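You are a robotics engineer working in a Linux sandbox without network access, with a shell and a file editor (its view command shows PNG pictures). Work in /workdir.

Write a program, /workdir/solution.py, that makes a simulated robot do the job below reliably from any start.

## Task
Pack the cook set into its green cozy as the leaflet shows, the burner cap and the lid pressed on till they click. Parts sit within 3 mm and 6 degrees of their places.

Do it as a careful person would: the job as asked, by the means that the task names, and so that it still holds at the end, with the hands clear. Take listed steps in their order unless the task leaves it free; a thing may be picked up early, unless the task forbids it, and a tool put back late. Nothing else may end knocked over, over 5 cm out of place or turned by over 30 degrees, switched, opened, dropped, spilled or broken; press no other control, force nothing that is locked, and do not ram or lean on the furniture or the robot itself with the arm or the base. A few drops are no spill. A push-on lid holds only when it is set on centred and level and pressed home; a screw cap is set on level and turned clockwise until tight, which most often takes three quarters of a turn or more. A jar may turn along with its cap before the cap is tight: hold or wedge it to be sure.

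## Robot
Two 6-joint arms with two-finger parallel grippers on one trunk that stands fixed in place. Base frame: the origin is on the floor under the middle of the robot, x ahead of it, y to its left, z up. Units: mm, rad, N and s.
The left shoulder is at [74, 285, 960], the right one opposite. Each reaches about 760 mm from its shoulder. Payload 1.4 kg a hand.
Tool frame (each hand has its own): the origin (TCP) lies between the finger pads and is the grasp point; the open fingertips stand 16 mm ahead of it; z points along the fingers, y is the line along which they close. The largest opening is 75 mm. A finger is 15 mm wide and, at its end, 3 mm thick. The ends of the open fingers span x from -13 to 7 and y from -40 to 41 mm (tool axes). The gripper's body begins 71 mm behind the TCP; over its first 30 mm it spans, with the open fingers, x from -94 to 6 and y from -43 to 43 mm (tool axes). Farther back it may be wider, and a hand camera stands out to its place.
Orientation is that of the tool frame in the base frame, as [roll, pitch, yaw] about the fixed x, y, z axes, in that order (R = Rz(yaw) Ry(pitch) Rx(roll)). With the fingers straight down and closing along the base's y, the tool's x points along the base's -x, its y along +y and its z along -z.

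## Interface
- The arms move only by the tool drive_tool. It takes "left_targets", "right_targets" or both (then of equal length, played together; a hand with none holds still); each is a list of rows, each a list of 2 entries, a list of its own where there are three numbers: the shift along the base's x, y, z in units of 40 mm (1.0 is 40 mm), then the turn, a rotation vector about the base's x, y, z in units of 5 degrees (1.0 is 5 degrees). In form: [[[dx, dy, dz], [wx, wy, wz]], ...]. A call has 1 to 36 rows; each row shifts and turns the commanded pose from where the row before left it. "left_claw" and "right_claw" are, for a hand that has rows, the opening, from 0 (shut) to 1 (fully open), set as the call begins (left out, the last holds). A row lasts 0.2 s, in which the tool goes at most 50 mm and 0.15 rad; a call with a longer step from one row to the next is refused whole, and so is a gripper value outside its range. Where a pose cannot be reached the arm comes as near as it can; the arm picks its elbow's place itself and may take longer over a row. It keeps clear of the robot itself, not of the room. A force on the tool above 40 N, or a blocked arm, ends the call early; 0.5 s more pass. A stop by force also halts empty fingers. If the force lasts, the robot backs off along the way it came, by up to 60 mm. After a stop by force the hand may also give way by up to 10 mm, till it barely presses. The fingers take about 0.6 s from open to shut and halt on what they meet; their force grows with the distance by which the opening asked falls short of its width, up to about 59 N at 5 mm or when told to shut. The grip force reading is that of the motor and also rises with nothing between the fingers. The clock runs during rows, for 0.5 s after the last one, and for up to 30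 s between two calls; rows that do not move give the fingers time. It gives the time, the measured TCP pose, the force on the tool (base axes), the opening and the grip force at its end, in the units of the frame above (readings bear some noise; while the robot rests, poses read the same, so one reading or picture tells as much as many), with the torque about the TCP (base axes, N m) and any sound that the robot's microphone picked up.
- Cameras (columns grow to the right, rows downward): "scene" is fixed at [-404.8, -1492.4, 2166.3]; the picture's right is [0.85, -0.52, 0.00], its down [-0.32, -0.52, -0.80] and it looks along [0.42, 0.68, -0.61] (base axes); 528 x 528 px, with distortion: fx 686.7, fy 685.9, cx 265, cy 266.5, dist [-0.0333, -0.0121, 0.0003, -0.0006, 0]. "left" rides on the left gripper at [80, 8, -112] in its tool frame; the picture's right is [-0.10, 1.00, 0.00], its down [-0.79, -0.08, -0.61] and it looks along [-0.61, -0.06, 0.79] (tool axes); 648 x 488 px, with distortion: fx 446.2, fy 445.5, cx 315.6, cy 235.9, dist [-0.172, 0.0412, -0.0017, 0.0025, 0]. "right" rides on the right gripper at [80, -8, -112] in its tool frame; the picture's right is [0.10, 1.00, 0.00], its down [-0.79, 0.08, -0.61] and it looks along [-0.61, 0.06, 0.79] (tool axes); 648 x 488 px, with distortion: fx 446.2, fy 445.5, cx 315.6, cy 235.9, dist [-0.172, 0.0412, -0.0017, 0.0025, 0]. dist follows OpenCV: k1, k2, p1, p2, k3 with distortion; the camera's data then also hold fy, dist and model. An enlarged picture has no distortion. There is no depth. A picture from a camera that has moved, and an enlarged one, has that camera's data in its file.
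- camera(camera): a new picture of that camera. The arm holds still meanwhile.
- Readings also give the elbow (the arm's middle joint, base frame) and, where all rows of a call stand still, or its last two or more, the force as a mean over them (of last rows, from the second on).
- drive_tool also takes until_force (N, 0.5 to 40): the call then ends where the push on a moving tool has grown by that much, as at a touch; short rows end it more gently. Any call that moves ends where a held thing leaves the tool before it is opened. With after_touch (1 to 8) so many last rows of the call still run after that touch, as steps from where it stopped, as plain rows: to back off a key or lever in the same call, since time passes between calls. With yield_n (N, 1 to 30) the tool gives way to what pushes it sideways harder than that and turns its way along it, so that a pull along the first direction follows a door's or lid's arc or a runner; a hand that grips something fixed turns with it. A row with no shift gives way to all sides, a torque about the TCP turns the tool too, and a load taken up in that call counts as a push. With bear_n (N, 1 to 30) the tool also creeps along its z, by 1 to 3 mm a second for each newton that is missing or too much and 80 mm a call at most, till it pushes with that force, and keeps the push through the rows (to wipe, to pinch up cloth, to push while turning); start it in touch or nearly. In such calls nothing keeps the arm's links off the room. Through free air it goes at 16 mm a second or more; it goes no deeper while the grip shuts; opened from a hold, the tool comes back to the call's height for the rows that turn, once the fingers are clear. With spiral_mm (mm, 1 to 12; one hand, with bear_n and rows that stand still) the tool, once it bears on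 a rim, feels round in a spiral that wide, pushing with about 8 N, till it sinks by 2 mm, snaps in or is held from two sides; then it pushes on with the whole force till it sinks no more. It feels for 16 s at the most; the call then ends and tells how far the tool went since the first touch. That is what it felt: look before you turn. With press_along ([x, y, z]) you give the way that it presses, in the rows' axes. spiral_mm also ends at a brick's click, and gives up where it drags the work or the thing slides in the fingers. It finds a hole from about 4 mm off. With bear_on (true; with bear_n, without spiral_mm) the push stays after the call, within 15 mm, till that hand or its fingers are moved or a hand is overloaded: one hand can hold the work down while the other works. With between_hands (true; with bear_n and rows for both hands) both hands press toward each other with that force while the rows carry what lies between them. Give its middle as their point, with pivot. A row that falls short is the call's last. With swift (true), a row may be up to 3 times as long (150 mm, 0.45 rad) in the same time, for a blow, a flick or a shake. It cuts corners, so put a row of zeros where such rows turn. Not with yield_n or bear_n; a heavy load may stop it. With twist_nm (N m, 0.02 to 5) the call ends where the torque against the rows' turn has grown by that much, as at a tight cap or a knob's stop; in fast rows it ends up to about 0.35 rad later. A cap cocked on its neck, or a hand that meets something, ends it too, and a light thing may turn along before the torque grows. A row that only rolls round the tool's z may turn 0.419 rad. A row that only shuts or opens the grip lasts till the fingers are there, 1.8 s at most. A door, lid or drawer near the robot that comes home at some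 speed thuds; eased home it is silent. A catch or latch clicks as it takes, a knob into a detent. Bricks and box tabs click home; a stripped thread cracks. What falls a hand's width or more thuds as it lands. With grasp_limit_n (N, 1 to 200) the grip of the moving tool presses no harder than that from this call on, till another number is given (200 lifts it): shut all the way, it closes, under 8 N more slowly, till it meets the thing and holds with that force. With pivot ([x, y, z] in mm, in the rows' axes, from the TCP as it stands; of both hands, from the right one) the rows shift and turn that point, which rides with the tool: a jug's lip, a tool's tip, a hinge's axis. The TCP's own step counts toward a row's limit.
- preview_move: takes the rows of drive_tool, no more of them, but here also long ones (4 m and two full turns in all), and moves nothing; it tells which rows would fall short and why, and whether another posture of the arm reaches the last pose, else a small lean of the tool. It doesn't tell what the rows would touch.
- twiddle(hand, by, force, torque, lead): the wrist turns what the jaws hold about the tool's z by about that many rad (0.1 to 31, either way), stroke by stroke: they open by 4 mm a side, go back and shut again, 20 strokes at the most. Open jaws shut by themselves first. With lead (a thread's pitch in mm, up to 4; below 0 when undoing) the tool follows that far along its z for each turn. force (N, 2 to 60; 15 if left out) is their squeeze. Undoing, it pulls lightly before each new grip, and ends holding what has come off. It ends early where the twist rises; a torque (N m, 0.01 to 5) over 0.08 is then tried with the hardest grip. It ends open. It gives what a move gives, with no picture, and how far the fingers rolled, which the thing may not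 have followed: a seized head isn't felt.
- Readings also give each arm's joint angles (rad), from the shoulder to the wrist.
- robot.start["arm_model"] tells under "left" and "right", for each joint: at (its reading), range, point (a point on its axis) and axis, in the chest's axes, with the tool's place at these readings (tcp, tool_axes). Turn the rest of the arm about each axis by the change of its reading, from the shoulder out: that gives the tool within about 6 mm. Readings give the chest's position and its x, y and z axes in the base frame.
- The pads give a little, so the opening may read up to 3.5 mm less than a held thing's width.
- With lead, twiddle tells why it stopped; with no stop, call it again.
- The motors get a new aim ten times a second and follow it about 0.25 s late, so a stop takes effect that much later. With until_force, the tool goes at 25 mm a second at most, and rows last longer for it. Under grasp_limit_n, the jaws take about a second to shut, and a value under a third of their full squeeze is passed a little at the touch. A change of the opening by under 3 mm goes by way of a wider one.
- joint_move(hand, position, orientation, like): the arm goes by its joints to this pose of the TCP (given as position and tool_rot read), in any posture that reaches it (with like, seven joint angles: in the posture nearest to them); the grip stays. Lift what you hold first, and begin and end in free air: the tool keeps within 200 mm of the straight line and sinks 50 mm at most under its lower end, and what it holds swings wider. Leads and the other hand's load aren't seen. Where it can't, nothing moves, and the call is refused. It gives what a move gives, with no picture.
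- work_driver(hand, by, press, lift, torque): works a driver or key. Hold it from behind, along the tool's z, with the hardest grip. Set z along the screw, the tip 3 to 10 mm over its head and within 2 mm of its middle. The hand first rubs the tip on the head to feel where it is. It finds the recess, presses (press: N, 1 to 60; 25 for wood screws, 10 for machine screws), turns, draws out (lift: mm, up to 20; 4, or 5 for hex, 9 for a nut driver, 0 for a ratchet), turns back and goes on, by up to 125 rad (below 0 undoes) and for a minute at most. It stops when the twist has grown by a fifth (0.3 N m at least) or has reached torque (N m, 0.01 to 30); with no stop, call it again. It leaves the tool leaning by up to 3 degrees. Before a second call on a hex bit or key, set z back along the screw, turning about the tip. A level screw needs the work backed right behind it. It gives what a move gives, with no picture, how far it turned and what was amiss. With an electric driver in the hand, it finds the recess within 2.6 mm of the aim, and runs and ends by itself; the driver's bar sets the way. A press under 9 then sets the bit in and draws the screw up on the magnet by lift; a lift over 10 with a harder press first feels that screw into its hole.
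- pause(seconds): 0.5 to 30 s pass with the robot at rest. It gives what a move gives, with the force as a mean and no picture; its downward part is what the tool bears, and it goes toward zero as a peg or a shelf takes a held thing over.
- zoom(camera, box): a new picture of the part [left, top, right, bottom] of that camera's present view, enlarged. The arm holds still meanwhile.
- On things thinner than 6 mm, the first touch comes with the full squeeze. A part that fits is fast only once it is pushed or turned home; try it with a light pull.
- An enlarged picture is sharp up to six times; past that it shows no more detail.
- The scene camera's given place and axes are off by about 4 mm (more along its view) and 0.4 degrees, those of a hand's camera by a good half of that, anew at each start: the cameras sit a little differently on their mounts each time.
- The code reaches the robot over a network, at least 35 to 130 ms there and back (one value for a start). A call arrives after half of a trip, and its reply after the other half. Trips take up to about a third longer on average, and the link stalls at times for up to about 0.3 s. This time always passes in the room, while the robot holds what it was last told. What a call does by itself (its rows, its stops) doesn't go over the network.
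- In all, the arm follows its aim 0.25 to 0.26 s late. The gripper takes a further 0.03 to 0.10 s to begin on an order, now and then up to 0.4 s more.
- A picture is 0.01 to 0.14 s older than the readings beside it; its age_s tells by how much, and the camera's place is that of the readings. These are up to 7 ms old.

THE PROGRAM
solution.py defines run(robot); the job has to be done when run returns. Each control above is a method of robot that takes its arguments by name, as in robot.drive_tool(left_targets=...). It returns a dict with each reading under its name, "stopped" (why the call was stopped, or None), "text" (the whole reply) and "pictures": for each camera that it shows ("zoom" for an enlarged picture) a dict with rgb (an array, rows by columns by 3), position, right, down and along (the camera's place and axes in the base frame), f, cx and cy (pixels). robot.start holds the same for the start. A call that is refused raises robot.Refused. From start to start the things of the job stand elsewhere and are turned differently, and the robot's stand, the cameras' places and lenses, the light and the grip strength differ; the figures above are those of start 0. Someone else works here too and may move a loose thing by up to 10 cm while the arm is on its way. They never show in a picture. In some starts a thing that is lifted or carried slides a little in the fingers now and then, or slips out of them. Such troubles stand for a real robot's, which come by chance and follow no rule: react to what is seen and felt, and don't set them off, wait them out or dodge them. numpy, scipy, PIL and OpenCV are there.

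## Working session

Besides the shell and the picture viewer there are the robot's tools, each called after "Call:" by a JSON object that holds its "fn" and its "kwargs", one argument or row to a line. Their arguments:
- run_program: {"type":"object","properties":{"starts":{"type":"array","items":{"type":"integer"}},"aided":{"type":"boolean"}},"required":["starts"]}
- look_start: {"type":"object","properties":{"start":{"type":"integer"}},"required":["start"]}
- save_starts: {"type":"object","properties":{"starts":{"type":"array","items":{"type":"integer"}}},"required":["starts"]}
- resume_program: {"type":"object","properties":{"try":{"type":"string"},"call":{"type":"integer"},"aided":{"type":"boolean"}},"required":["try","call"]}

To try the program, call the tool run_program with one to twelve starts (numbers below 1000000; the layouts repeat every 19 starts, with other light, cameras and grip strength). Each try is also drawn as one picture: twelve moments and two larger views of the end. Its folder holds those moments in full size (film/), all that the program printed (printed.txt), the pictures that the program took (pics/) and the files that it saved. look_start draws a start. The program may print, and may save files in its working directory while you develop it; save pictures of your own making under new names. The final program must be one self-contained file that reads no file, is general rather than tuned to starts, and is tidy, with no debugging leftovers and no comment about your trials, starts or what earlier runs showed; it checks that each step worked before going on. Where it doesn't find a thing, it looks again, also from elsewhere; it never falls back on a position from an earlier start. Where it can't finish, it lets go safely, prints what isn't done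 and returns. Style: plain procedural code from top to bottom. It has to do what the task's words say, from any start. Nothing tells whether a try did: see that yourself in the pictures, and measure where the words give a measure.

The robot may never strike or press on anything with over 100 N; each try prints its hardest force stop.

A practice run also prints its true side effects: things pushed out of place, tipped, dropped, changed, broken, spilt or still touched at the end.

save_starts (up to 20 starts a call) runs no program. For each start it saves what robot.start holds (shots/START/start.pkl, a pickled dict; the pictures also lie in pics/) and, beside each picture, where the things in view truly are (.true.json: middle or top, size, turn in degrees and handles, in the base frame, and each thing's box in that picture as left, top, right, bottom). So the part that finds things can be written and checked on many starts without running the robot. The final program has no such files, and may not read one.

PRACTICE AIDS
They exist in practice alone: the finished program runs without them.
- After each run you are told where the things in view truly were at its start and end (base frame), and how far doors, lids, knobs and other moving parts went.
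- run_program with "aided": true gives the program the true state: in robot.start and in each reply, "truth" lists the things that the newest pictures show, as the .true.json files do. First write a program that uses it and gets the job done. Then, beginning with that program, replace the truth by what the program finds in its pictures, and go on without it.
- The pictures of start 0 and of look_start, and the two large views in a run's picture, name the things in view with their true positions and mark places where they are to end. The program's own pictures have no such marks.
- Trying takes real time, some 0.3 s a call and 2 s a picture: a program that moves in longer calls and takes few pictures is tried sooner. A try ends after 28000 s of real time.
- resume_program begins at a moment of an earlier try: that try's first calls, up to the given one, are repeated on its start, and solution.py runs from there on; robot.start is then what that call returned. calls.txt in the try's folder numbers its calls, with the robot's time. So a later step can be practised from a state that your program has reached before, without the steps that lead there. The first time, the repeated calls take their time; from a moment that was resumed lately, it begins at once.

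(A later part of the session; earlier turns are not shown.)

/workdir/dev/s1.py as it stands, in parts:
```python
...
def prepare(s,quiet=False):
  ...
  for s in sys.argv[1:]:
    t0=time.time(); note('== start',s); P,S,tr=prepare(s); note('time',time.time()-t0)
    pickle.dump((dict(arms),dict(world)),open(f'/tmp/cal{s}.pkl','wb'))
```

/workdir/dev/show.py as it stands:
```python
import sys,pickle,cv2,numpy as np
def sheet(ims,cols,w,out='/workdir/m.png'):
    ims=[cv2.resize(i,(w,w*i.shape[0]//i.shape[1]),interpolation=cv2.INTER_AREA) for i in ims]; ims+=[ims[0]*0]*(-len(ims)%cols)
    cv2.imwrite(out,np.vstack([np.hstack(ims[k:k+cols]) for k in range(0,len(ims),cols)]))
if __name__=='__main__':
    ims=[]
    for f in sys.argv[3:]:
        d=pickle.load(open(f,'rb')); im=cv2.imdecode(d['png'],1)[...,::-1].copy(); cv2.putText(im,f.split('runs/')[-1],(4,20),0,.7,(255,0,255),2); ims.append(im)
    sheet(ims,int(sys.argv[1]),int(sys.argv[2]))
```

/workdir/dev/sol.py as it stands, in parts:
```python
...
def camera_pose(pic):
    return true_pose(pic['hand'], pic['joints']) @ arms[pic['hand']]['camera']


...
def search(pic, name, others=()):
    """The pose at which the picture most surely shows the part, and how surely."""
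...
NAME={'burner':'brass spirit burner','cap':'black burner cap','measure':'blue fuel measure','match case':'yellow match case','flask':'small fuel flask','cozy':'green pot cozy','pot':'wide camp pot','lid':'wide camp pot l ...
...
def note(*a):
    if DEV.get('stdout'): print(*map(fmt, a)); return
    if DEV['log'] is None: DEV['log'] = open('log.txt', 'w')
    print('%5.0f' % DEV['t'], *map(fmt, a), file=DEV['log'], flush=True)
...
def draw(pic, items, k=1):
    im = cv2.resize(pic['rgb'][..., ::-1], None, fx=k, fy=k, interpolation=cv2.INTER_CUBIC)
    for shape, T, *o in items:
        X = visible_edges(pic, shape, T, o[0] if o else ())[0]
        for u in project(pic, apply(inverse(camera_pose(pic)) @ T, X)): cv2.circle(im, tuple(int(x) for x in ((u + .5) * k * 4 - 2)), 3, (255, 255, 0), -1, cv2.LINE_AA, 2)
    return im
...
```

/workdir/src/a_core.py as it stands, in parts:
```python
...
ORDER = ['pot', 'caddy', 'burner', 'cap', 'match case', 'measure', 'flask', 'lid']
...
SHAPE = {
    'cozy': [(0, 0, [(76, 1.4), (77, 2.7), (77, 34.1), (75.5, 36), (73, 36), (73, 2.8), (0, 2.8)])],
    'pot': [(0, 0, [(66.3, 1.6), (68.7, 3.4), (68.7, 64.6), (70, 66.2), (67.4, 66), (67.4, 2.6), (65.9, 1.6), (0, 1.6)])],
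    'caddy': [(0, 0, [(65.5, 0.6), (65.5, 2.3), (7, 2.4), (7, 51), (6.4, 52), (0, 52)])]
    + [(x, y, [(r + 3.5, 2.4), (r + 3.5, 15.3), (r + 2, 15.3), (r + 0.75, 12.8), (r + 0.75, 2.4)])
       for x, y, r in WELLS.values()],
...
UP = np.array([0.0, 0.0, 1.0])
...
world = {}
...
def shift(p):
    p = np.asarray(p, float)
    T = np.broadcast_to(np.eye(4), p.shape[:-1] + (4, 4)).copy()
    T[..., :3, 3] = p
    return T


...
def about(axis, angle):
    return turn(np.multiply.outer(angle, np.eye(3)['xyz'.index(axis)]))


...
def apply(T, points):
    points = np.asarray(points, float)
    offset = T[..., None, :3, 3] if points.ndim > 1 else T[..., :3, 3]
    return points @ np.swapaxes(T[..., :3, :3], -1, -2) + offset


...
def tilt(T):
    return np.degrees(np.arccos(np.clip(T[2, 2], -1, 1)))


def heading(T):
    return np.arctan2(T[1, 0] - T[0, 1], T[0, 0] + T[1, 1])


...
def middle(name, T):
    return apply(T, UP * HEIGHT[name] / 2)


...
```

```bash
cd /workdir/dev; cat > s2.py <<'E'
from s1 import *
from show import sheet
ims=[]
for s in sys.argv[2:]:
    note('== start',s); P,S,tr=prepare(s,True); t0=time.time()
    c=np.median([(camera_pose(p)@p['cozy'])[:3,3] for p in P if 'cozy' in p],0)+UP*18; t=np.array(tr[NAME['cozy']]['centre'])
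    G=shift(c)@about('z',heading(world['board']))@shift(-t)
    for n in ORDER:
        true=apply(G,tr[NAME[n]]['centre']); R=[search(p,n) for p in S]
        good=[r[0] for r in R if r[1] is not None and np.linalg.norm(middle(n,r[1])-true)<20]; bad=[r[0] for r in R if r[1] is not None and np.linalg.norm(middle(n,r[1])-true)>=20]
        sc,T=max(R,key=lambda r:r[0]); o=[]
        for p in P:
            if p['tag']==n:
                s2,T2=search(p,n); o+=['| %.2f'%s2]+([middle(n,T2)-true,'%.0f'%tilt(T2)] if T2 is not None else [])
        if s2<.5 or abs(tilt(T2)-tr[NAME[n]]['tilt'])>3:
            p=[p for p in P if p['tag']==n][-1]; ims.append(draw(p,[(SHAPE[n],T2)] if T2 is not None else [])); cv2.putText(ims[-1],'%s %s %.2f'%(s,n,s2),(4,20),0,.8,(255,0,255),2)
        note(n[:5].ljust(5),'t%d'%tr[NAME[n]]['tilt'],' '.join('%.2f'%g for g in sorted(good)[::-1][:3]),'bad %.2f'%max(bad+[0]),middle(n,T)-true if T is not None else None,'%.0f'%tilt(T) if T is not None else '',*o)
    note('time',time.time()-t0)
if ims: sheet(ims,4,400,sys.argv[1])
E
export OMP_NUM_THREADS=1 OPENBLAS_NUM_THREADS=1; (python3 s2.py ../m.png 0 2 5 > /tmp/a.txt 2>&1 & python3 s2.py ../m2.png 7 9 11 > /tmp/b.txt 2>&1; wait); cat /tmp/a.txt /tmp/b.txt | grep -v -E "^calib|^board"
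```

```text
== start 0
pot   t0 0.77 0.69 0.60 bad 0.63 [0.6 3.2 5.0] 4 | 0.57 [-2.0 0.8 2.1] 0 | 0.60 [-1.7 0.9 2.2] 0
caddy t0 0.73 0.73 0.37 bad 0.00 [-1.1 -5.0 0.8] 1 | 0.78 [-1.3 -0.4 1.5] 0 | 0.80 [-1.2 -0.3 1.8] 0
burne t0 0.68 0.68 0.66 bad 0.23 [-7.2 -2.0 -5.8] 98 | 0.73 [-0.5 -3.2 -1.6] 0 | 0.71 [-0.5 -3.1 -1.0] 0
cap   t0 0.75 0.68 bad 0.70 [6.6 -5.6 -9.2] 2 | 0.72 [2.1 -5.2 -4.6] 1 | 0.72 [1.0 -5.0 -3.5] 1
match t90 0.81 0.77 0.49 bad 0.00 [1.6 3.7 -4.0] 93 | 0.75 [-0.2 -0.3 2.5] 89 | 0.70 [0.1 -0.0 3.2] 90
measu t0  bad 0.62 [14.5 -6.0 -19.3] 5 | 0.55 [3.0 -3.6 -4.7] 179 | 0.60 [0.2 -3.5 -1.0] 1
flask t0 0.66 0.59 0.58 bad 0.31 [-1.9 0.8 2.5] 3 | 0.70 [0.5 0.4 1.5] 1 | 0.74 [0.5 0.6 2.1] 0
lid   t8 0.79 0.71 bad 0.27 [0.2 2.6 0.9] 7 | 0.77 [-0.4 2.8 0.6] 7 | 0.76 [-0.3 2.9 0.6] 7
time 20.87
== start 2
pot   t0 0.71 0.67 0.47 bad 0.46 [-7.1 0.3 4.2] 1 | 0.66 [-7.0 -2.4 4.7] 1 | 0.71 [-6.5 -2.1 4.7] 1
caddy t0 0.79 0.78 0.78 bad 0.00 [-6.1 -2.2 -3.5] 1 | 0.75 [0.1 -2.7 2.2] 0 | 0.78 [0.4 -2.8 2.5] 0
burne t0 0.71 0.68 bad 0.04 [1.8 3.5 -6.0] 0 | 0.69 [0.0 -4.8 1.2] 1 | 0.73 [0.0 -4.4 2.2] 0
cap   t0 0.81 0.78 0.70 bad 0.73 [1.0 -2.0 -4.4] 1 | 0.84 [-0.6 1.6 -3.2] 1 | 0.83 [-0.8 1.6 -2.5] 1
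match t0 0.72 bad 0.00 [-0.4 0.2 -11.3] 1 | 0.68 [-1.2 -0.4 -5.5] 1 | 0.67 [-2.1 -0.5 -3.2] 1
measu t0 0.59 0.31 bad 0.00 [1.3 3.5 -17.7] 3 | 0.61 [0.9 -0.3 -5.5] 180 | 0.65 [-1.3 0.0 -2.6] 0
flask t61  bad 0.42 [38.5 -9.8 -12.7] 92 | 0.32 [10.9 4.2 -11.3] 84 | 0.28 [-23.1 -11.4 23.6] 120
lid   t6 0.72 0.62 0.32 bad 0.29 [-8.6 2.4 8.1] 3 | 0.54 [-6.0 1.5 -0.3] 6 | 0.53 [-6.0 1.5 -0.2] 5
time 18.49
== start 5
pot   t0 0.73 0.68 bad 0.29 [-2.0 1.3 4.4] 1 | 0.72 [-1.8 2.3 2.6] 0 | 0.77 [-1.4 2.4 2.6] 1
caddy t0 0.78 bad 0.00 [-2.6 -4.9 1.0] 0 | 0.79 [-2.3 -5.1 0.8] 0 | 0.80 [-2.3 -4.9 1.0] 0
burne t17 0.50 0.47 bad 0.48 [-1.4 -5.5 -5.5] 19 | 0.60 [-1.8 -3.7 -5.7] 17 | 0.61 [-2.5 -3.6 -4.8] 17
cap   t0 0.81 0.69 bad 0.55 [-3.3 -6.0 -4.6] 3 | 0.82 [-0.2 -5.4 -4.3] 0 | 0.81 [-0.7 -5.3 -3.4] 0
match t0 0.66 0.62 bad 0.65 [5.2 -3.7 -3.1] 1 | 0.71 [0.6 -3.5 -0.8] 1 | 0.71 [-0.1 -2.6 1.0] 0
measu t91 0.70 bad 0.00 [-1.9 -4.2 0.5] 92 | 0.63 [0.5 -1.9 -0.8] 92 | 0.46 [-1.2 -2.1 0.8] 79
flask t0 0.53 bad 0.80 [56.3 -3.1 -3.4] 177 | 0.57 [-3.5 -6.5 -3.7] 1 | 0.58 [-3.4 -6.5 -3.3] 0
lid   t0 0.80 0.78 0.69 bad 0.29 [-1.7 6.3 3.7] 2 | 0.70 [-1.1 3.9 -0.2] 1 | 0.80 [-0.9 4.0 -0.1] 1
time 20.86
== start 7
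pot   t0 0.76 0.65 0.55 bad 0.79 [16.1 11.6 -19.7] 5 | 0.66 [-3.7 0.9 2.3] 0 | 0.67 [-3.3 0.9 2.4] 0
caddy t0 0.87 0.85 0.84 bad 0.00 [-0.8 -5.4 0.7] 1 | 0.79 [1.3 0.6 1.8] 0 | 0.80 [1.2 0.7 2.1] 1
burne t0 0.65 0.59 0.28 bad 0.19 [-7.9 -2.2 10.3] 94 | 0.70 [-0.1 -2.6 -0.1] 0 | 0.69 [-0.4 -2.5 0.6] 0
cap   t24 0.80 0.73 bad 0.68 [4.8 -3.6 -5.7] 24 | 0.68 [-1.1 -2.5 -1.5] 23 | 0.35 [-5.3 -0.6 1.0] 24
match t0 0.65 0.64 0.64 bad 0.78 [-103.8 -78.0 -9.6] 84 | 0.65 [0.6 0.5 -3.2] 1 | 0.66 [0.1 0.5 -2.2] 1
measu t90 0.80 0.76 bad 0.00 [-0.0 1.7 0.6] 91 | 0.73 [-1.6 -0.4 1.4] 91 | 0.56 [-2.5 -0.4 1.4] 82
flask t0 0.60 bad 0.63 [42.4 -29.7 -9.3] 100 | 0.54 [-0.4 -1.6 -1.4] 1 | 0.60 [-0.5 -1.4 -1.0] 0
lid   t6  bad 0.79 [74.4 -513.8 5.3] 8 | 0.53 [-1.3 4.2 -1.0] 6 | 0.62 [-1.3 4.2 -0.8] 6
time 21.56
== start 9
pot   t0 0.78 0.59 0.55 bad 0.45 [-4.3 5.8 4.7] 1 | 0.60 [-4.7 0.7 2.9] 0 | 0.62 [-4.3 0.4 2.7] 0
caddy t0 0.78 0.77 0.72 bad 0.77 [1.0 -3.0 -3.2] 1 | 0.80 [0.5 -1.1 -1.2] 0 | 0.81 [0.5 -1.0 -0.9] 0
burne t15 0.69 0.53 bad 0.48 [6.3 -3.4 -5.9] 15 | 0.66 [5.1 1.5 -3.3] 14 | 0.67 [5.1 1.6 -2.8] 14
cap   t13 0.68 bad 0.48 [-0.0 -4.2 -1.1] 11 | 0.56 [0.9 -3.7 -3.2] 15 | 0.53 [0.7 -3.6 -2.6] 14
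match t0  bad 0.77 [-23.5 -147.9 -21.8] 93 | 0.53 [-34.6 -138.7 -23.4] 87 | 0.65 [4.2 0.9 -3.4] 1
measu t0  bad 0.60 [10.6 -12.3 -21.2] 3 | 0.50 [11.3 -5.2 -15.9] 118 | 0.47 [2.3 -1.7 -0.7] 179
flask t0 0.45 bad 0.00 [-0.8 -2.7 0.2] 4 | 0.40 [0.5 -1.7 -0.7] 3 | 0.50 [1.9 -1.6 -0.9] 1
lid   t0 0.58 0.42 0.24 bad 0.77 [-84.6 -199.1 24.8] 7 | 0.64 [-78.9 -216.4 8.9] 8 | 0.70 [-7.3 6.1 -0.4] 1
time 18.16
== start 11
pot   t0 0.75 0.66 bad 0.36 [-3.7 4.4 -2.3] 1 | 0.69 [-7.1 -0.0 -4.6] 1 | 0.76 [-6.4 -0.1 -4.9] 0
caddy t0 0.81 0.80 0.71 bad 0.00 [2.0 -0.9 0.1] 1 | 0.81 [2.7 -2.4 -0.8] 0 | 0.83 [2.7 -2.3 -0.4] 0
burne t0 0.78 0.73 0.69 bad 0.75 [1.2 -0.0 -2.9] 0 | 0.77 [1.2 -2.3 -2.8] 0 | 0.79 [1.0 -2.0 -2.1] 0
cap   t0 0.75 0.70 0.66 bad 0.68 [1.9 -6.1 -4.4] 2 | 0.64 [4.5 -6.6 -7.2] 7 | 0.45 [3.0 -6.4 -4.9] 35
match t90  bad 0.66 [13.1 -11.5 -13.3] 87 | 0.59 [2.9 -8.6 -0.7] 85 | 0.59 [3.1 -8.8 -0.9] 87
measu t0 0.47 bad 0.59 [6.8 1.7 -19.9] 4 | 0.53 [4.7 -3.5 -5.5] 180 | 0.60 [3.0 -3.9 -3.0] 0
flask t90  bad 0.63 [-12.4 -24.6 2.1] 87 | 0.65 [1.5 -7.4 -0.5] 91 | 0.63 [1.8 -7.5 -0.7] 90
lid   t0 0.70 0.62 0.56 bad 0.00 [-4.6 -3.4 -1.6] 1 | 0.57 [-1.5 -2.4 -1.6] 0 | 0.43 [-3.0 -2.9 -1.4] 1
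time 23.03
```

```bash
cd /workdir && python3 -c "
import cv2,numpy as np
a,b=cv2.imread('m.png'),cv2.imread('m2.png'); cv2.imwrite('m.png',np.vstack([a,b]))"
```

```text
(no output)
```

View /workdir/m.png

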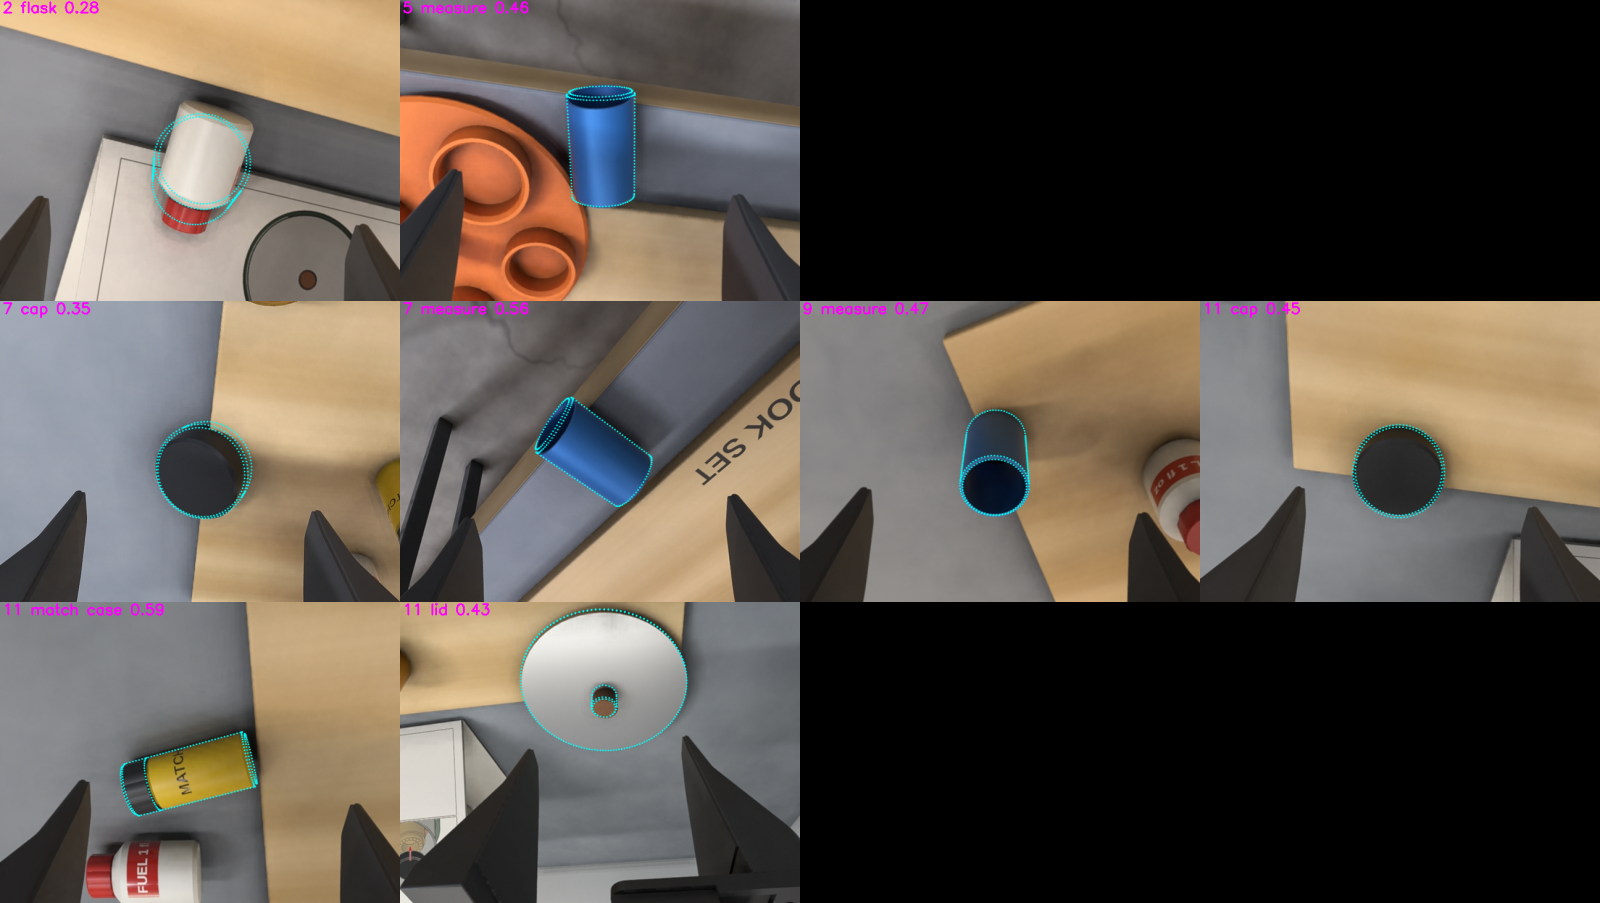

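```bash
cd /workdir && ls && wc -l src/*.py && cat src/a_core.py
```

```text
__pycache__
build.py
dev
exp.py
lib0.py
m.png
m2.png
m_scene0.png
m_scene1.png
mont.py
pics
runs
shots
solution.py
src
start0
tab.py
tab2.py
  238 src/a_core.py
  170 src/b_plan.py
  132 src/c_move.py
  105 src/d_see.py
  191 src/e_fit.py
  192 src/f_find.py
   42 src/z_dev.py
 1070 total
"""Packs the cook set into its cozy.

Every part is a body of revolution. The hand cameras find each part's pose by fitting its edges;
a planner picks the arm and the grip, with a change of grip on the board where one is needed; the
part is then steered over its seat by sight, lowered, let go and checked in a new picture.

Lengths are in mm. A pose is a 4 x 4 matrix; a part's frame has its origin in the middle of its foot.
"""
import cv2
import numpy as np
from scipy.optimize import least_squares
from scipy.spatial.transform import Rotation

# ---------------------------------------------------------------- the cook set

ORDER = ['pot', 'caddy', 'burner', 'cap', 'match case', 'measure', 'flask', 'lid']
SMALL = ['burner', 'cap', 'match case', 'measure', 'flask']

# Wells of the caddy: x, y and the radius of the part that goes in.
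WELLS = {'burner': (-36, 0, 22), 'flask': (18, 38, 16), 'measure': (44, -4, 13), 'match case': (10, -42, 11)}

# Outlines: x and y of an upright axis, and the (radius, height) profile turned about it.
SHAPE = {
    'cozy': [(0, 0, [(76, 1.4), (77, 2.7), (77, 34.1), (75.5, 36), (73, 36), (73, 2.8), (0, 2.8)])],
    'pot': [(0, 0, [(66.3, 1.6), (68.7, 3.4), (68.7, 64.6), (70, 66.2), (67.4, 66), (67.4, 2.6), (65.9, 1.6), (0, 1.6)])],
    'caddy': [(0, 0, [(65.5, 0.6), (65.5, 2.3), (7, 2.4), (7, 51), (6.4, 52), (0, 52)])]
    + [(x, y, [(r + 3.5, 2.4), (r + 3.5, 15.3), (r + 2, 15.3), (r + 0.75, 12.8), (r + 0.75, 2.4)])
       for x, y, r in WELLS.values()],
    'burner': [(0, 0, [(0, 0.2), (21, 0.2), (22, 1.5), (22, 30), (19.6, 30), (19.6, 36.1), (18.5, 38), (13, 38), (13, 6), (0, 6)])],
    'cap': [(0, 0, [(22.5, 0), (22.5, 11.9), (21.2, 13.5), (0, 13.5)])],
    'match case': [(0, 0, [(0, 0), (10, 0), (11, 0.9), (11, 40.7), (11, 50.1), (10.4, 51), (0, 51)])],
    'measure': [(0, 0, [(0, 0.1), (12, 0.1), (13, 1.1), (13, 42), (12, 42), (12, 1.9), (0, 1.9)])],
    'flask': [(0, 0, [(0, 0.2), (14.5, 0.2), (16, 1.8), (16, 33.9), (10.4, 39.7), (10.4, 50), (9.7, 51), (0, 51)])],
    'lid': [(0, 0, [(67, 0), (67, 6.8), (71.5, 6.8), (71.5, 7.7), (10.7, 7.7), (10.7, 23.7), (9.7, 25), (0, 25)])],
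}
RADIUS = {name: max(r for r, _ in shape[0][2]) for name, shape in SHAPE.items()}
HEIGHT = {name: max(z for _, z in shape[0][2]) for name, shape in SHAPE.items()}

# Colours of a part, each with the heights between which it lies. The first one gives the part away.
PAINT = {
    'cozy': [('green', 0, 36)], 'pot': [('grey', 0, 66)], 'caddy': [('orange', 0, 52)],
    'burner': [('gold', 0, 38)], 'cap': [('dark', 0, 13.5)], 'measure': [('blue', 0, 42)],
    'match case': [('gold', 0, 40), ('grey', 41, 51)], 'flask': [('red', 40, 51), ('pale', 0, 39)],
    'lid': [('brown', 8, 25), ('grey', 0, 8)],
}

# The room that a part takes up, as rings: inner radius, outer radius, height.
RINGS = {
    'cozy': [(73, 77, 36)], 'pot': [(67.4, 70, 66)], 'caddy': [(0, 65.5, 15), (0, 7, 52)],
    'burner': [(0, 22, 38)], 'cap': [(0, 22.5, 13.5)], 'match case': [(0, 11, 51)],
    'measure': [(0, 13, 42)], 'flask': [(0, 16, 37), (0, 10.4, 51)], 'lid': [(0, 71.5, 8), (0, 10.7, 25)],
}

# Ways to hold a part: width between the pads, height on the part, distance from its axis, cost.
GRIPS = {
    'pot': [(1.5, 50, 68, 0), (1.5, 50, -68, 0)],
    'caddy': [(14, 36, 0, 0), (14, 43, 0, 0.3)],
    'burner': [(44, 20, 0, 0), (44, 25, 0, 0.4)],
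    'cap': [(45, 7.5, 0, 0), (45, 9.5, 0, 0.6)],
    'match case': [(22, 32, 0, 0), (22, 42, 0, 0.2)],
    'measure': [(26, 28, 0, 0), (26, 35, 0, 0.3)],
    'flask': [(32, 25, 0, 0), (21, 47, 0, 0.8)],
    'lid': [(21.4, 17, 0, 0)],
}

# Seats: what the part goes into, its place there, and how far it is lowered once it has entered.
SEAT = {'pot': ('cozy', (0, 0, 3), 33), 'caddy': ('pot', (0, 0, 1.6), 65),
        'cap': ('burner', (0, 0, 30), 8), 'lid': ('pot', (0, 0, 59.2), 7)}
SEAT.update({name: ('caddy', (x, y, 2.4), 13) for name, (x, y, _) in WELLS.items()})

BOARD = np.array([300.0, 760.0, 9.0])
WORK_AREA = 560.0  # the arms stay within this of the board's middle, to the left and right
LEAFLET = np.array([135.0, 420.0, 265.0])  # its face: run, width and rise

# ---------------------------------------------------------------- the robot

SIDE = {'right': 1, 'left': -1}
UPPER_ARM, FOREARM, WRIST, BEND = 264.0, 252.24, 74.0, 0.2402
TOOL = np.array([44.0, 0.0, 166.4])
JOINT_MIN = np.array([-2.583, -1.536, BEND + 0.2, -1.536, 0.035, -2.059])
JOINT_MAX = np.array([3.019, 2.059, 3.054, 1.536, 3.107, 2.059])
FULL_OPENING = 75.0
PINCH = np.array([0.5, 0.0, 12.0])  # the point between the pads that is brought onto a part
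UP = np.array([0.0, 0.0, 1.0])
REGRASP_COST = 5.0

# What is known: the parts' poses, the board and the leaflet, and each arm's state.
world = {}
arms = {}


# ---------------------------------------------------------------- geometry

def unit(v):
    return v / (np.linalg.norm(v, axis=-1, keepdims=True) + 1e-12)


def shift(p):
    p = np.asarray(p, float)
    T = np.broadcast_to(np.eye(4), p.shape[:-1] + (4, 4)).copy()
    T[..., :3, 3] = p
    return T


def turn(vector):
    vector = np.asarray(vector, float)
    T = shift(0 * vector)
    T[..., :3, :3] = Rotation.from_rotvec(vector.reshape(-1, 3)).as_matrix().reshape(vector.shape[:-1] + (3, 3))
    return T


def about(axis, angle):
    return turn(np.multiply.outer(angle, np.eye(3)['xyz'.index(axis)]))


def inverse(T):
    return np.linalg.inv(T)


def apply(T, points):
    points = np.asarray(points, float)
    offset = T[..., None, :3, 3] if points.ndim > 1 else T[..., :3, 3]
    return points @ np.swapaxes(T[..., :3, :3], -1, -2) + offset


def turn_between(A, B):
    """The rotation vector, in the base frame, that takes pose A to pose B."""
    return Rotation.from_matrix(B[:3, :3] @ A[:3, :3].T).as_rotvec()


def tilt(T):
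    return np.degrees(np.arccos(np.clip(T[2, 2], -1, 1)))


def heading(T):
    return np.arctan2(T[1, 0] - T[0, 1], T[0, 0] + T[1, 1])


def level(T):
    return shift(T[:3, 3]) @ about('z', heading(T))


def raised(T, height):
    return shift(UP * height) @ T


def middle(name, T):
    return apply(T, UP * HEIGHT[name] / 2)


# ---------------------------------------------------------------- kinematics

def link_frames(hand, q):
    """The frames of the six links and of the tool, for joint angles of shape (..., 6)."""
    s = SIDE[hand]
    steps = [shift([60, -300 * s, 960]) @ about('z', s * q[..., 0]),
             shift([20, 0, 0]) @ about('y', q[..., 1]),
             shift(UP * UPPER_ARM) @ about('y', q[..., 2] - BEND),
             shift(UP * FOREARM) @ about('y', q[..., 3] + BEND),
             shift(UP * WRIST) @ about('x', s * (q[..., 4] - np.pi / 2)),
             about('z', s * q[..., 5]),
             shift(TOOL)]
    frames = [steps[0]]
    for step in steps[1:]:
        frames.append(frames[-1] @ step)
    return frames


def forward(hand, q):
    return link_frames(hand, q)[-1]


def joints_for(hand, T):
    """Joint angles for tool poses; a pose out of reach gets a straight elbow."""
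    s = SIDE[hand]
    wrist = apply(T, -TOOL) - [60, -300 * s, 960]
    swing = np.arctan2(wrist[..., 1], wrist[..., 0])
    R = about('z', -swing) @ T
    pitch = np.arctan2(R[..., 0, 2], R[..., 2, 2]) % (2 * np.pi)
    x = np.hypot(wrist[..., 0], wrist[..., 1]) - 20 - WRIST * np.sin(pitch)
    z = wrist[..., 2] - WRIST * np.cos(pitch)
    elbow = np.arccos(np.clip((x * x + z * z - UPPER_ARM ** 2 - FOREARM ** 2) / (2 * UPPER_ARM * FOREARM), -1, 1))
    shoulder = np.arctan2(x, z) - np.arctan2(FOREARM * np.sin(elbow), UPPER_ARM + FOREARM * np.cos(elbow))
    return np.stack([s * swing, shoulder, elbow + BEND, pitch - shoulder - elbow - BEND,
                     np.pi / 2 - s * np.arcsin(np.clip(R[..., 1, 2], -1, 1)),
                     s * np.arctan2(R[..., 1, 0], R[..., 1, 1])], -1)


def joint_torques(hand, q, point, force):
    """Torques (N m) that a force on a point of the tool puts on the joints."""
    frames = link_frames(hand, q)
    at, s = apply(frames[-1], point), SIDE[hand]
    axes = [(2, s), (1, 1), (1, 1), (1, 1), (0, s), (2, s)]
    return np.stack([sign * (F[..., :3, k] * np.cross(at - F[..., :3, 3], force)).sum(-1) / 1000
                     for F, (k, sign) in zip(frames, axes)], -1)


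def joint_error(hand, q, calibration=None):
    """By how much the true joint angles differ from the readings: offsets, and sag under the hand's weight."""
    c = arms[hand]['calibration'] if calibration is None else calibration
    return c[:6] + c[6:12] * joint_torques(hand, q, [-40, 0, -110], -10 * UP)


def true_pose(hand, q, calibration=None):
    return forward(hand, q + joint_error(hand, q, calibration))


def readings_for(hand, T):
    q = joints_for(hand, T)
    return q - joint_error(hand, q - joint_error(hand, q))


def finger_sections(width, side):
    """Cross sections of a finger from its tip to its root, four corners each, in the tool frame."""
    sections = [(16, 6, -5, 3.2), (-12, 6, -32, 8.4), (-35, 6, -60, 18), (-43, 6, -95, 22), (-62, 6, -95, 24)]
    return np.array([[(x, side * (width / 2 + y), z) for x, y in ((front, 0), (back, 0), (back, thick), (front, thick))]
                     for z, front, back, thick in sections], float)


def box_points(low, high, step):
    axes = [np.linspace(a, b, int(np.ceil((b - a) / step)) + 1) for a, b in zip(low, high)]
    grid = np.stack(np.meshgrid(*axes), -1).reshape(-1, 3)
    return grid[((grid == low) | (grid == high)).sum(1) >= 1]


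def hand_points(width):
    """Points on the fingers, the gripper's body, the wrist and the camera, in the tool frame."""
    points = [box_points((-94, -44, -101), (8, 44, -62), 26), box_points((-110, -66, -215), (22, 66, -150), 66),
              box_points((74, -19, -133), (97, 19, -107), 23), np.linspace((10, 0, -105), (70, 0, -110), 4)]
    for side in (1, -1):
        sections = finger_sections(width, side)
        for near, far, count in zip(sections, sections[1:], (10, 6, 3, 2)):
            corners = np.linspace(near, far, count, endpoint=False)
            points += [corners.reshape(-1, 3), corners[::2, 2:].mean(1)]
    return np.vstack(points)


PARKING = {hand: shift([290, y, 1000]) @ about('y', np.pi - 0.15) for hand, y in (('left', 350), ('right', -400))}
```

```bash
cd /workdir && cat src/b_plan.py src/c_move.py
```

```text
# ---------------------------------------------------------------- planning

def ring_distance(name, points):
    r, z, distance = np.hypot(points[..., 0], points[..., 1]), points[..., 2], np.inf
    for inner, outer, height in RINGS[name]:
        across = np.maximum(inner - r, r - outer) if inner else r - outer
        along = np.maximum(-z, z - height)
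        distance = np.minimum(distance, np.hypot(np.maximum(across, 0), np.maximum(along, 0))
                              + np.minimum(np.maximum(across, along), 0))
    return distance


def off_board(points):
    """How far points lie outside the board's outline (below zero: inside)."""
    local = apply(inverse(world['board']), points)
    return np.maximum(np.abs(local[..., 0]) - BOARD[0] / 2, np.abs(local[..., 1]) - BOARD[1] / 2)


def ground(points):
    """Height of the board or the table under points."""
    return world['top'] - BOARD[2] * (off_board(points) > 0)


def clearance(points, skip=()):
    """Least distance from each set of points, shape (..., n, 3), to the table and what stands on it."""
    flat = points.reshape(-1, 3)
    above = flat[:, 2] - world['top']
    distance = np.minimum(above + BOARD[2], np.maximum(above, off_board(flat))) * 2.5
    distance = np.minimum(distance, WORK_AREA - np.abs(flat[:, 1] - world['board'][1, 3]))
    if 'leaflet' in world:
        x, y, z = apply(inverse(world['leaflet']), flat).T
        face = (LEAFLET[0] * z - LEAFLET[2] * x) / np.hypot(LEAFLET[0], LEAFLET[2])
        distance = np.minimum(distance, np.maximum(face, np.abs(y) - LEAFLET[1] / 2))
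    low = np.flatnonzero(above < 130)
    x, y = flat[low, 0], flat[low, 1]
    for name, T in world['parts'].items():
        if name not in skip:
            centre, reach = middle(name, T), RADIUS[name] + 50
            near = low[(np.abs(x - centre[0]) < reach) & (np.abs(y - centre[1]) < reach)]
            distance[near] = np.minimum(distance[near], ring_distance(name, apply(inverse(T), flat[near])))
    return distance.reshape(points.shape[:-1]).min(-1)


def joint_margin(hand, poses):
    q = joints_for(hand, poses) - arms[hand]['calibration'][:6]
    return np.minimum(q - JOINT_MIN, JOINT_MAX - q).min(-1)


def rate_poses(hand, poses, width, lift, least, ample, skip=()):
    """Cost of tool poses: it grows near joint limits and obstacles, and is infinite where they don't do."""
    flat = poses.reshape(-1, 4, 4)
    cost = np.full(len(flat), np.inf)
    parked = PARKING['left' if hand == 'right' else 'right'][:3, 3]
    apart = np.linalg.norm((apply(flat, -TOOL) - parked)[:, :2], axis=1) > 190
    index = np.flatnonzero((flat[:, 2, 2] < -0.6) & apart)
    margin = np.minimum(joint_margin(hand, flat[index]), joint_margin(hand, raised(flat[index], lift)))
    index, margin = index[margin > 0.07], margin[margin > 0.07]
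    points = hand_points(width)
    for start in range(0, len(index), 300):
        chunk = slice(start, start + 300)
        room = clearance(apply(flat[index[chunk]], points), skip)
        tight = 4 * np.clip((ample - room) / (ample - least), 0, 1) ** 2 + 0.3 * np.clip(1 - room / (3 * ample), 0, 1)
        strained = 3 * np.clip((0.3 - margin[chunk]) / 0.23, 0, 1) ** 2 + 0.5 * np.clip(1 - margin[chunk], 0, 1)
        cost[index[chunk]] = np.where(room > least, tight + strained, np.inf)
    return cost.reshape(poses.shape[:-2])


def pick_opening(width):
    return min(width + 18, FULL_OPENING)


def release_opening(width):
    return width + 6


def grasp_table(name):
    """Tool poses in the part's frame by grip, lean and heading, and each one's own cost."""
    leans = np.radians(np.arange(-180, 180, 5) if name in SMALL else np.arange(-20, 60, 5))
    headings = about('z', np.radians(np.arange(0, 360, 10)))
    poses, costs = [], []
    for width, height, offset, cost in GRIPS[name]:
        leaning = shift([0, offset, height]) @ about('y', np.pi - leans) @ shift(-PINCH)
        room = ring_distance(name, apply(leaning, hand_points(width + 4))).min(-1)
        awkward = np.minimum(np.abs(leans - np.radians(12)), 1.5) ** 2
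        poses.append(headings @ leaning[:, None])
        costs.append(np.where((room > 1.5) | (offset != 0), cost + 1.5 * awkward, np.inf))
    return np.array(poses), np.array(costs)[:, :, None]


def rate_place(name, T, table, seated=False):
    """Cost of holding the part at pose T, by hand, grip, lean and heading."""
    cost = np.empty((len(SIDE),) + table.shape[:3], np.float32)
    for h, hand in enumerate(SIDE):
        for g, (width, *_) in enumerate(GRIPS[name]):
            if seated:
                cost[h, g] = rate_poses(hand, T @ table[g], release_opening(width), 80, 1.5, 7, [name])
            else:
                cost[h, g] = rate_poses(hand, T @ table[g], pick_opening(width), 45, 2.5, 12, [name])
    return cost


def free_spots(name):
    """Places on the board where the part can be set down for a change of grip."""
    reach = max(RADIUS[name], HEIGHT[name] / 2)
    grid = np.stack(np.meshgrid(np.arange(-120, 121, 15), np.arange(-345, 346, 15), [0]), -1).reshape(-1, 3)
    points = apply(world['board'], grid)
    points[:, 2] = world['top']
    room = 2 * (-off_board(points) - reach)
    for other, T in world['parts'].items():
        if other != name:
            gap = np.linalg.norm((points - middle(other, T))[:, :2], axis=1)
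            room = np.minimum(room, gap - reach - max(RADIUS[other], HEIGHT[other] / 2))
    spots = []
    for i in np.argsort(-room):
        if room[i] > 10 and all(np.linalg.norm(points[i] - spot) > 55 for spot in spots):
            spots.append(points[i])
    return spots


def plan_carry(name, goal):
    """The next carry of the part toward its seat: hand, grip, tool pose in the part's frame, where the part
    is to go and whether that is the seat. None if there is no way."""
    table, own = grasp_table(name)
    start = world['parts'][name]
    turns_freely = name != 'caddy'

    def by_grasp(cost):
        return cost.min(-1, keepdims=True) if turns_freely else cost

    pick = rate_place(name, start, table) + own
    places, costs = [goal], [rate_place(name, goal, table, seated=True)]
    onward = [0.0]
    if (by_grasp(pick) + by_grasp(costs[0])).min() > REGRASP_COST:
        spots = free_spots(name)
        for spot in spots:
            cost = rate_place(name, shift(spot), table)
            for k in [0] if turns_freely else range(0, 36, 2):
                places.append(shift(spot) @ about('z', np.radians(10 * k)))
                costs.append(np.roll(cost, -k, -1))
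        if tilt(start) > 45 and name in SMALL:
            lying = shift(UP * RADIUS[name]) @ about('y', np.pi / 2) @ shift(-UP * HEIGHT[name] / 2)
            for spot in spots[:6]:
                for angle in np.radians(np.arange(0, 360, 45)):
                    places.append(shift(spot) @ about('z', angle) @ lying)
                    costs.append(rate_place(name, places[-1], table) + 0.5)
        reduced = np.array([by_grasp(cost) for cost in costs])
        onward = np.r_[0, np.full(len(places) - 1, np.inf)]
        for _ in range(3):
            to_go = (reduced + onward[:, None, None, None, None]).min(0)
            onward[1:] = REGRASP_COST + (reduced[1:] + own + to_go).min((1, 2, 3, 4))
    totals = [by_grasp(pick) + by_grasp(cost) + rest for cost, rest in zip(costs, onward)]
    best = int(np.argmin([total.min() for total in totals]))
    if np.isinf(totals[best].min()):
        return None
    h, g, lean, k = np.unravel_index(totals[best].argmin(), totals[best].shape)
    k_pick, k_put = (pick[h, g, lean].argmin(), costs[best][h, g, lean].argmin()) if turns_freely else (k, k)
    return {'hand': list(SIDE)[h], 'width': GRIPS[name][g][0], 'grasp': table[g, lean, k_pick],
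            'place': places[best] @ about('z', np.radians(10 * (k_put - k_pick))), 'seat': best == 0,
            'info': 'g%d lean %d cost %.1f (pick %.1f put %.1f)' % (g, (lean * 5 - (180 if name in SMALL else 20)), totals[best].min(), pick[h, g, lean, k_pick], costs[best][h, g, lean, k_put]),  #dev
            }


def seat_pose(name):
    parent, place, _ = SEAT[name]
    T = world['parts'][parent]
    if name == 'caddy':
        T = shift(T[:3, 3]) @ about('z', heading(world['board']) - np.pi / 2)
    return level(T) @ shift(place)


# ---------------------------------------------------------------- moving

def take_readings(reply):
    for hand, arm in arms.items():
        arm['read'] = shift(reply[hand + '_position'])
        arm['read'][:3, :3] = Rotation.from_euler('xyz', reply[hand + '_tool_rot']).as_matrix()
        arm['width'] = reply[hand + '_width']


def tool_pose(hand):
    return true_pose(hand, joints_for(hand, arms[hand]['read']))


def as_read(hand, T):
    """The pose that the readings show when the tool truly is at T."""
    return forward(hand, readings_for(hand, T))


def drive(robot, hand, poses, opening=None, **options):
    """Commands poses, as the readings count them, one to a row."""
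    arm = arms[hand]
    if opening is not None:
        options[hand + '_claw'] = float(np.clip(opening / FULL_OPENING, 0, 1))
    for start in range(0, len(poses), 36):
        rows = []
        for T in poses[start:start + 36]:
            step, spin = T[:3, 3] - arm['command'][:3, 3], turn_between(arm['command'], T)
            rows.append([(step / 40).tolist(), (np.degrees(spin) / 5).tolist()])
            arm['command'] = T
        reply = robot.drive_tool(**{hand + '_targets': rows}, **options)
        take_readings(reply)
        note_reply(hand, reply)  #dev
        if reply['stopped'] or 'out of reach' in reply['text']:
            arm['command'] = arm['read']
            break
    return reply


def line(A, B, step=30.0):
    """Rows from pose A to pose B."""
    move, spin = B[:3, 3] - A[:3, 3], turn_between(A, B)
    count = int(np.ceil(max(np.linalg.norm(move) / step, np.linalg.norm(spin) * 300 / step, 1)))
    return [shift(A[:3, 3] + s * move) @ turn(s * spin) @ shift(-A[:3, 3]) @ A for s in np.arange(1, count + 1) / count]


def paced(poses):
    """Rows picked from a dense path so that the tool starts and stops gently."""
    lengths = [max(np.linalg.norm(B[:3, 3] - A[:3, 3]), 320 * np.linalg.norm(turn_between(A, B)))
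               for A, B in zip(poses, poses[1:])]
    along, rows, last = np.r_[0, np.cumsum(lengths)], [], 0.0
    for T, s in zip(poses[1:-1], along[1:-1]):
        if s - last > min(34, 8 + 0.7 * last, 4 + 0.8 * (along[-1] - s)):
            rows.append(T)
            last = s
    return rows + [poses[-1]]


def load_points(hand):
    """Points on the part that the hand holds, in the tool frame."""
    if not arms[hand]['holds']:
        return np.zeros((0, 3))
    name, held = arms[hand]['holds']
    angles = np.linspace(0, 2 * np.pi, 24, endpoint=False)
    return apply(held, [(outer * np.cos(a), outer * np.sin(a), z)
                        for _, outer, height in RINGS[name] for z in (0, height) for a in angles])


def route(hand, goal, width):
    """A dense path of joint angles to the goal: up as far as is needed, across by the joints, and down."""
    start = true_pose(hand, joints_for(hand, arms[hand]['command']))
    points = np.vstack([hand_points(width)[::2], load_points(hand)])
    best = None
    for height in world['top'] + np.array([0, 70, 100, 130, 160, 190, 220]):
        legs = [readings_for(hand, np.array([T] + line(T, raised(T, max(height - T[2, 3], 0)), 5))) for T in (start, goal)]
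        count = int(np.abs(legs[0][-1] - legs[1][-1]).dot([800, 500, 400, 320, 320, 320]) / 6) + 2
        across = np.linspace(legs[0][-1], legs[1][-1], count)
        path = np.vstack([legs[0], across, legs[1][::-1]])
        room = clearance(apply(true_pose(hand, across[::2]), points)).min()
        if np.minimum(path - JOINT_MIN, JOINT_MAX - path).min() < -0.02:
            room -= 100
        if best is None or room > best[0] + 1:
            best = room, path
        if room > 18:
            break
    note('route', hand, 'room %.0f' % best[0]) if best[0] < 12 else None  #dev
    return best[1]


def travel(robot, hand, goal, opening=None):
    """Takes the tool to a pose, clear of everything. Tells whether it got there."""
    arm = arms[hand]
    for other in SIDE:
        if other != hand and not arms[other]['parked'] and goal is not PARKING[hand]:
            park(robot, other)
    arm['parked'] = False
    start = arm['command']
    path = forward(hand, route(hand, goal, max(arm['width'], opening or 0)))
    reply = drive(robot, hand, paced(path) + [path[-1]], opening)
    if reply['stopped']:
        passed = np.linalg.norm((path - arm['read'])[:, :3, 3], axis=1).argmin()
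        drive(robot, hand, line(arm['command'], path[passed]) + paced([*path[passed::-1], start]))
    return not reply['stopped'] and np.linalg.norm((arm['read'] - path[-1])[:3, 3]) < 25


def park(robot, hand):
    travel(robot, hand, PARKING[hand])
    arms[hand]['parked'] = True


def settle(robot, hand, goal, within=0.8):
    """Brings the tool exactly to a pose close by. A dying wobble frees the joints from their friction."""
    arm, wanted = arms[hand], as_read(hand, goal)
    wobble = np.outer(np.linspace(1, 0, 12) * (-1) ** np.arange(12), [0.012, 0.022, -0.022, 0.02, 0.02, 0.02])
    for _ in range(3):
        aim = shift(arm['droop']) @ wanted
        drive(robot, hand, line(arm['command'], aim, 12)[:-1] + list(forward(hand, joints_for(hand, aim) + wobble)))
        error = (wanted - arm['read'])[:3, 3]
        arm['droop'] = np.clip(arm['droop'] + 0.6 * error, -10, 10)
        if np.linalg.norm(error * [1, 1, 0.5]) < within:
            break
    note('  settle', _, error, 'droop', arm['droop'])  #dev


def move_straight(robot, hand, goal, step=12.0, opening=None, **options):
    aim = shift(arms[hand]['droop']) @ as_read(hand, goal)
    return drive(robot, hand, line(arms[hand]['command'], aim, step) + [aim], opening, **options)


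def set_fingers(robot, hand, opening, **options):
    return drive(robot, hand, [arms[hand]['command']] * 5, opening, **options)
```

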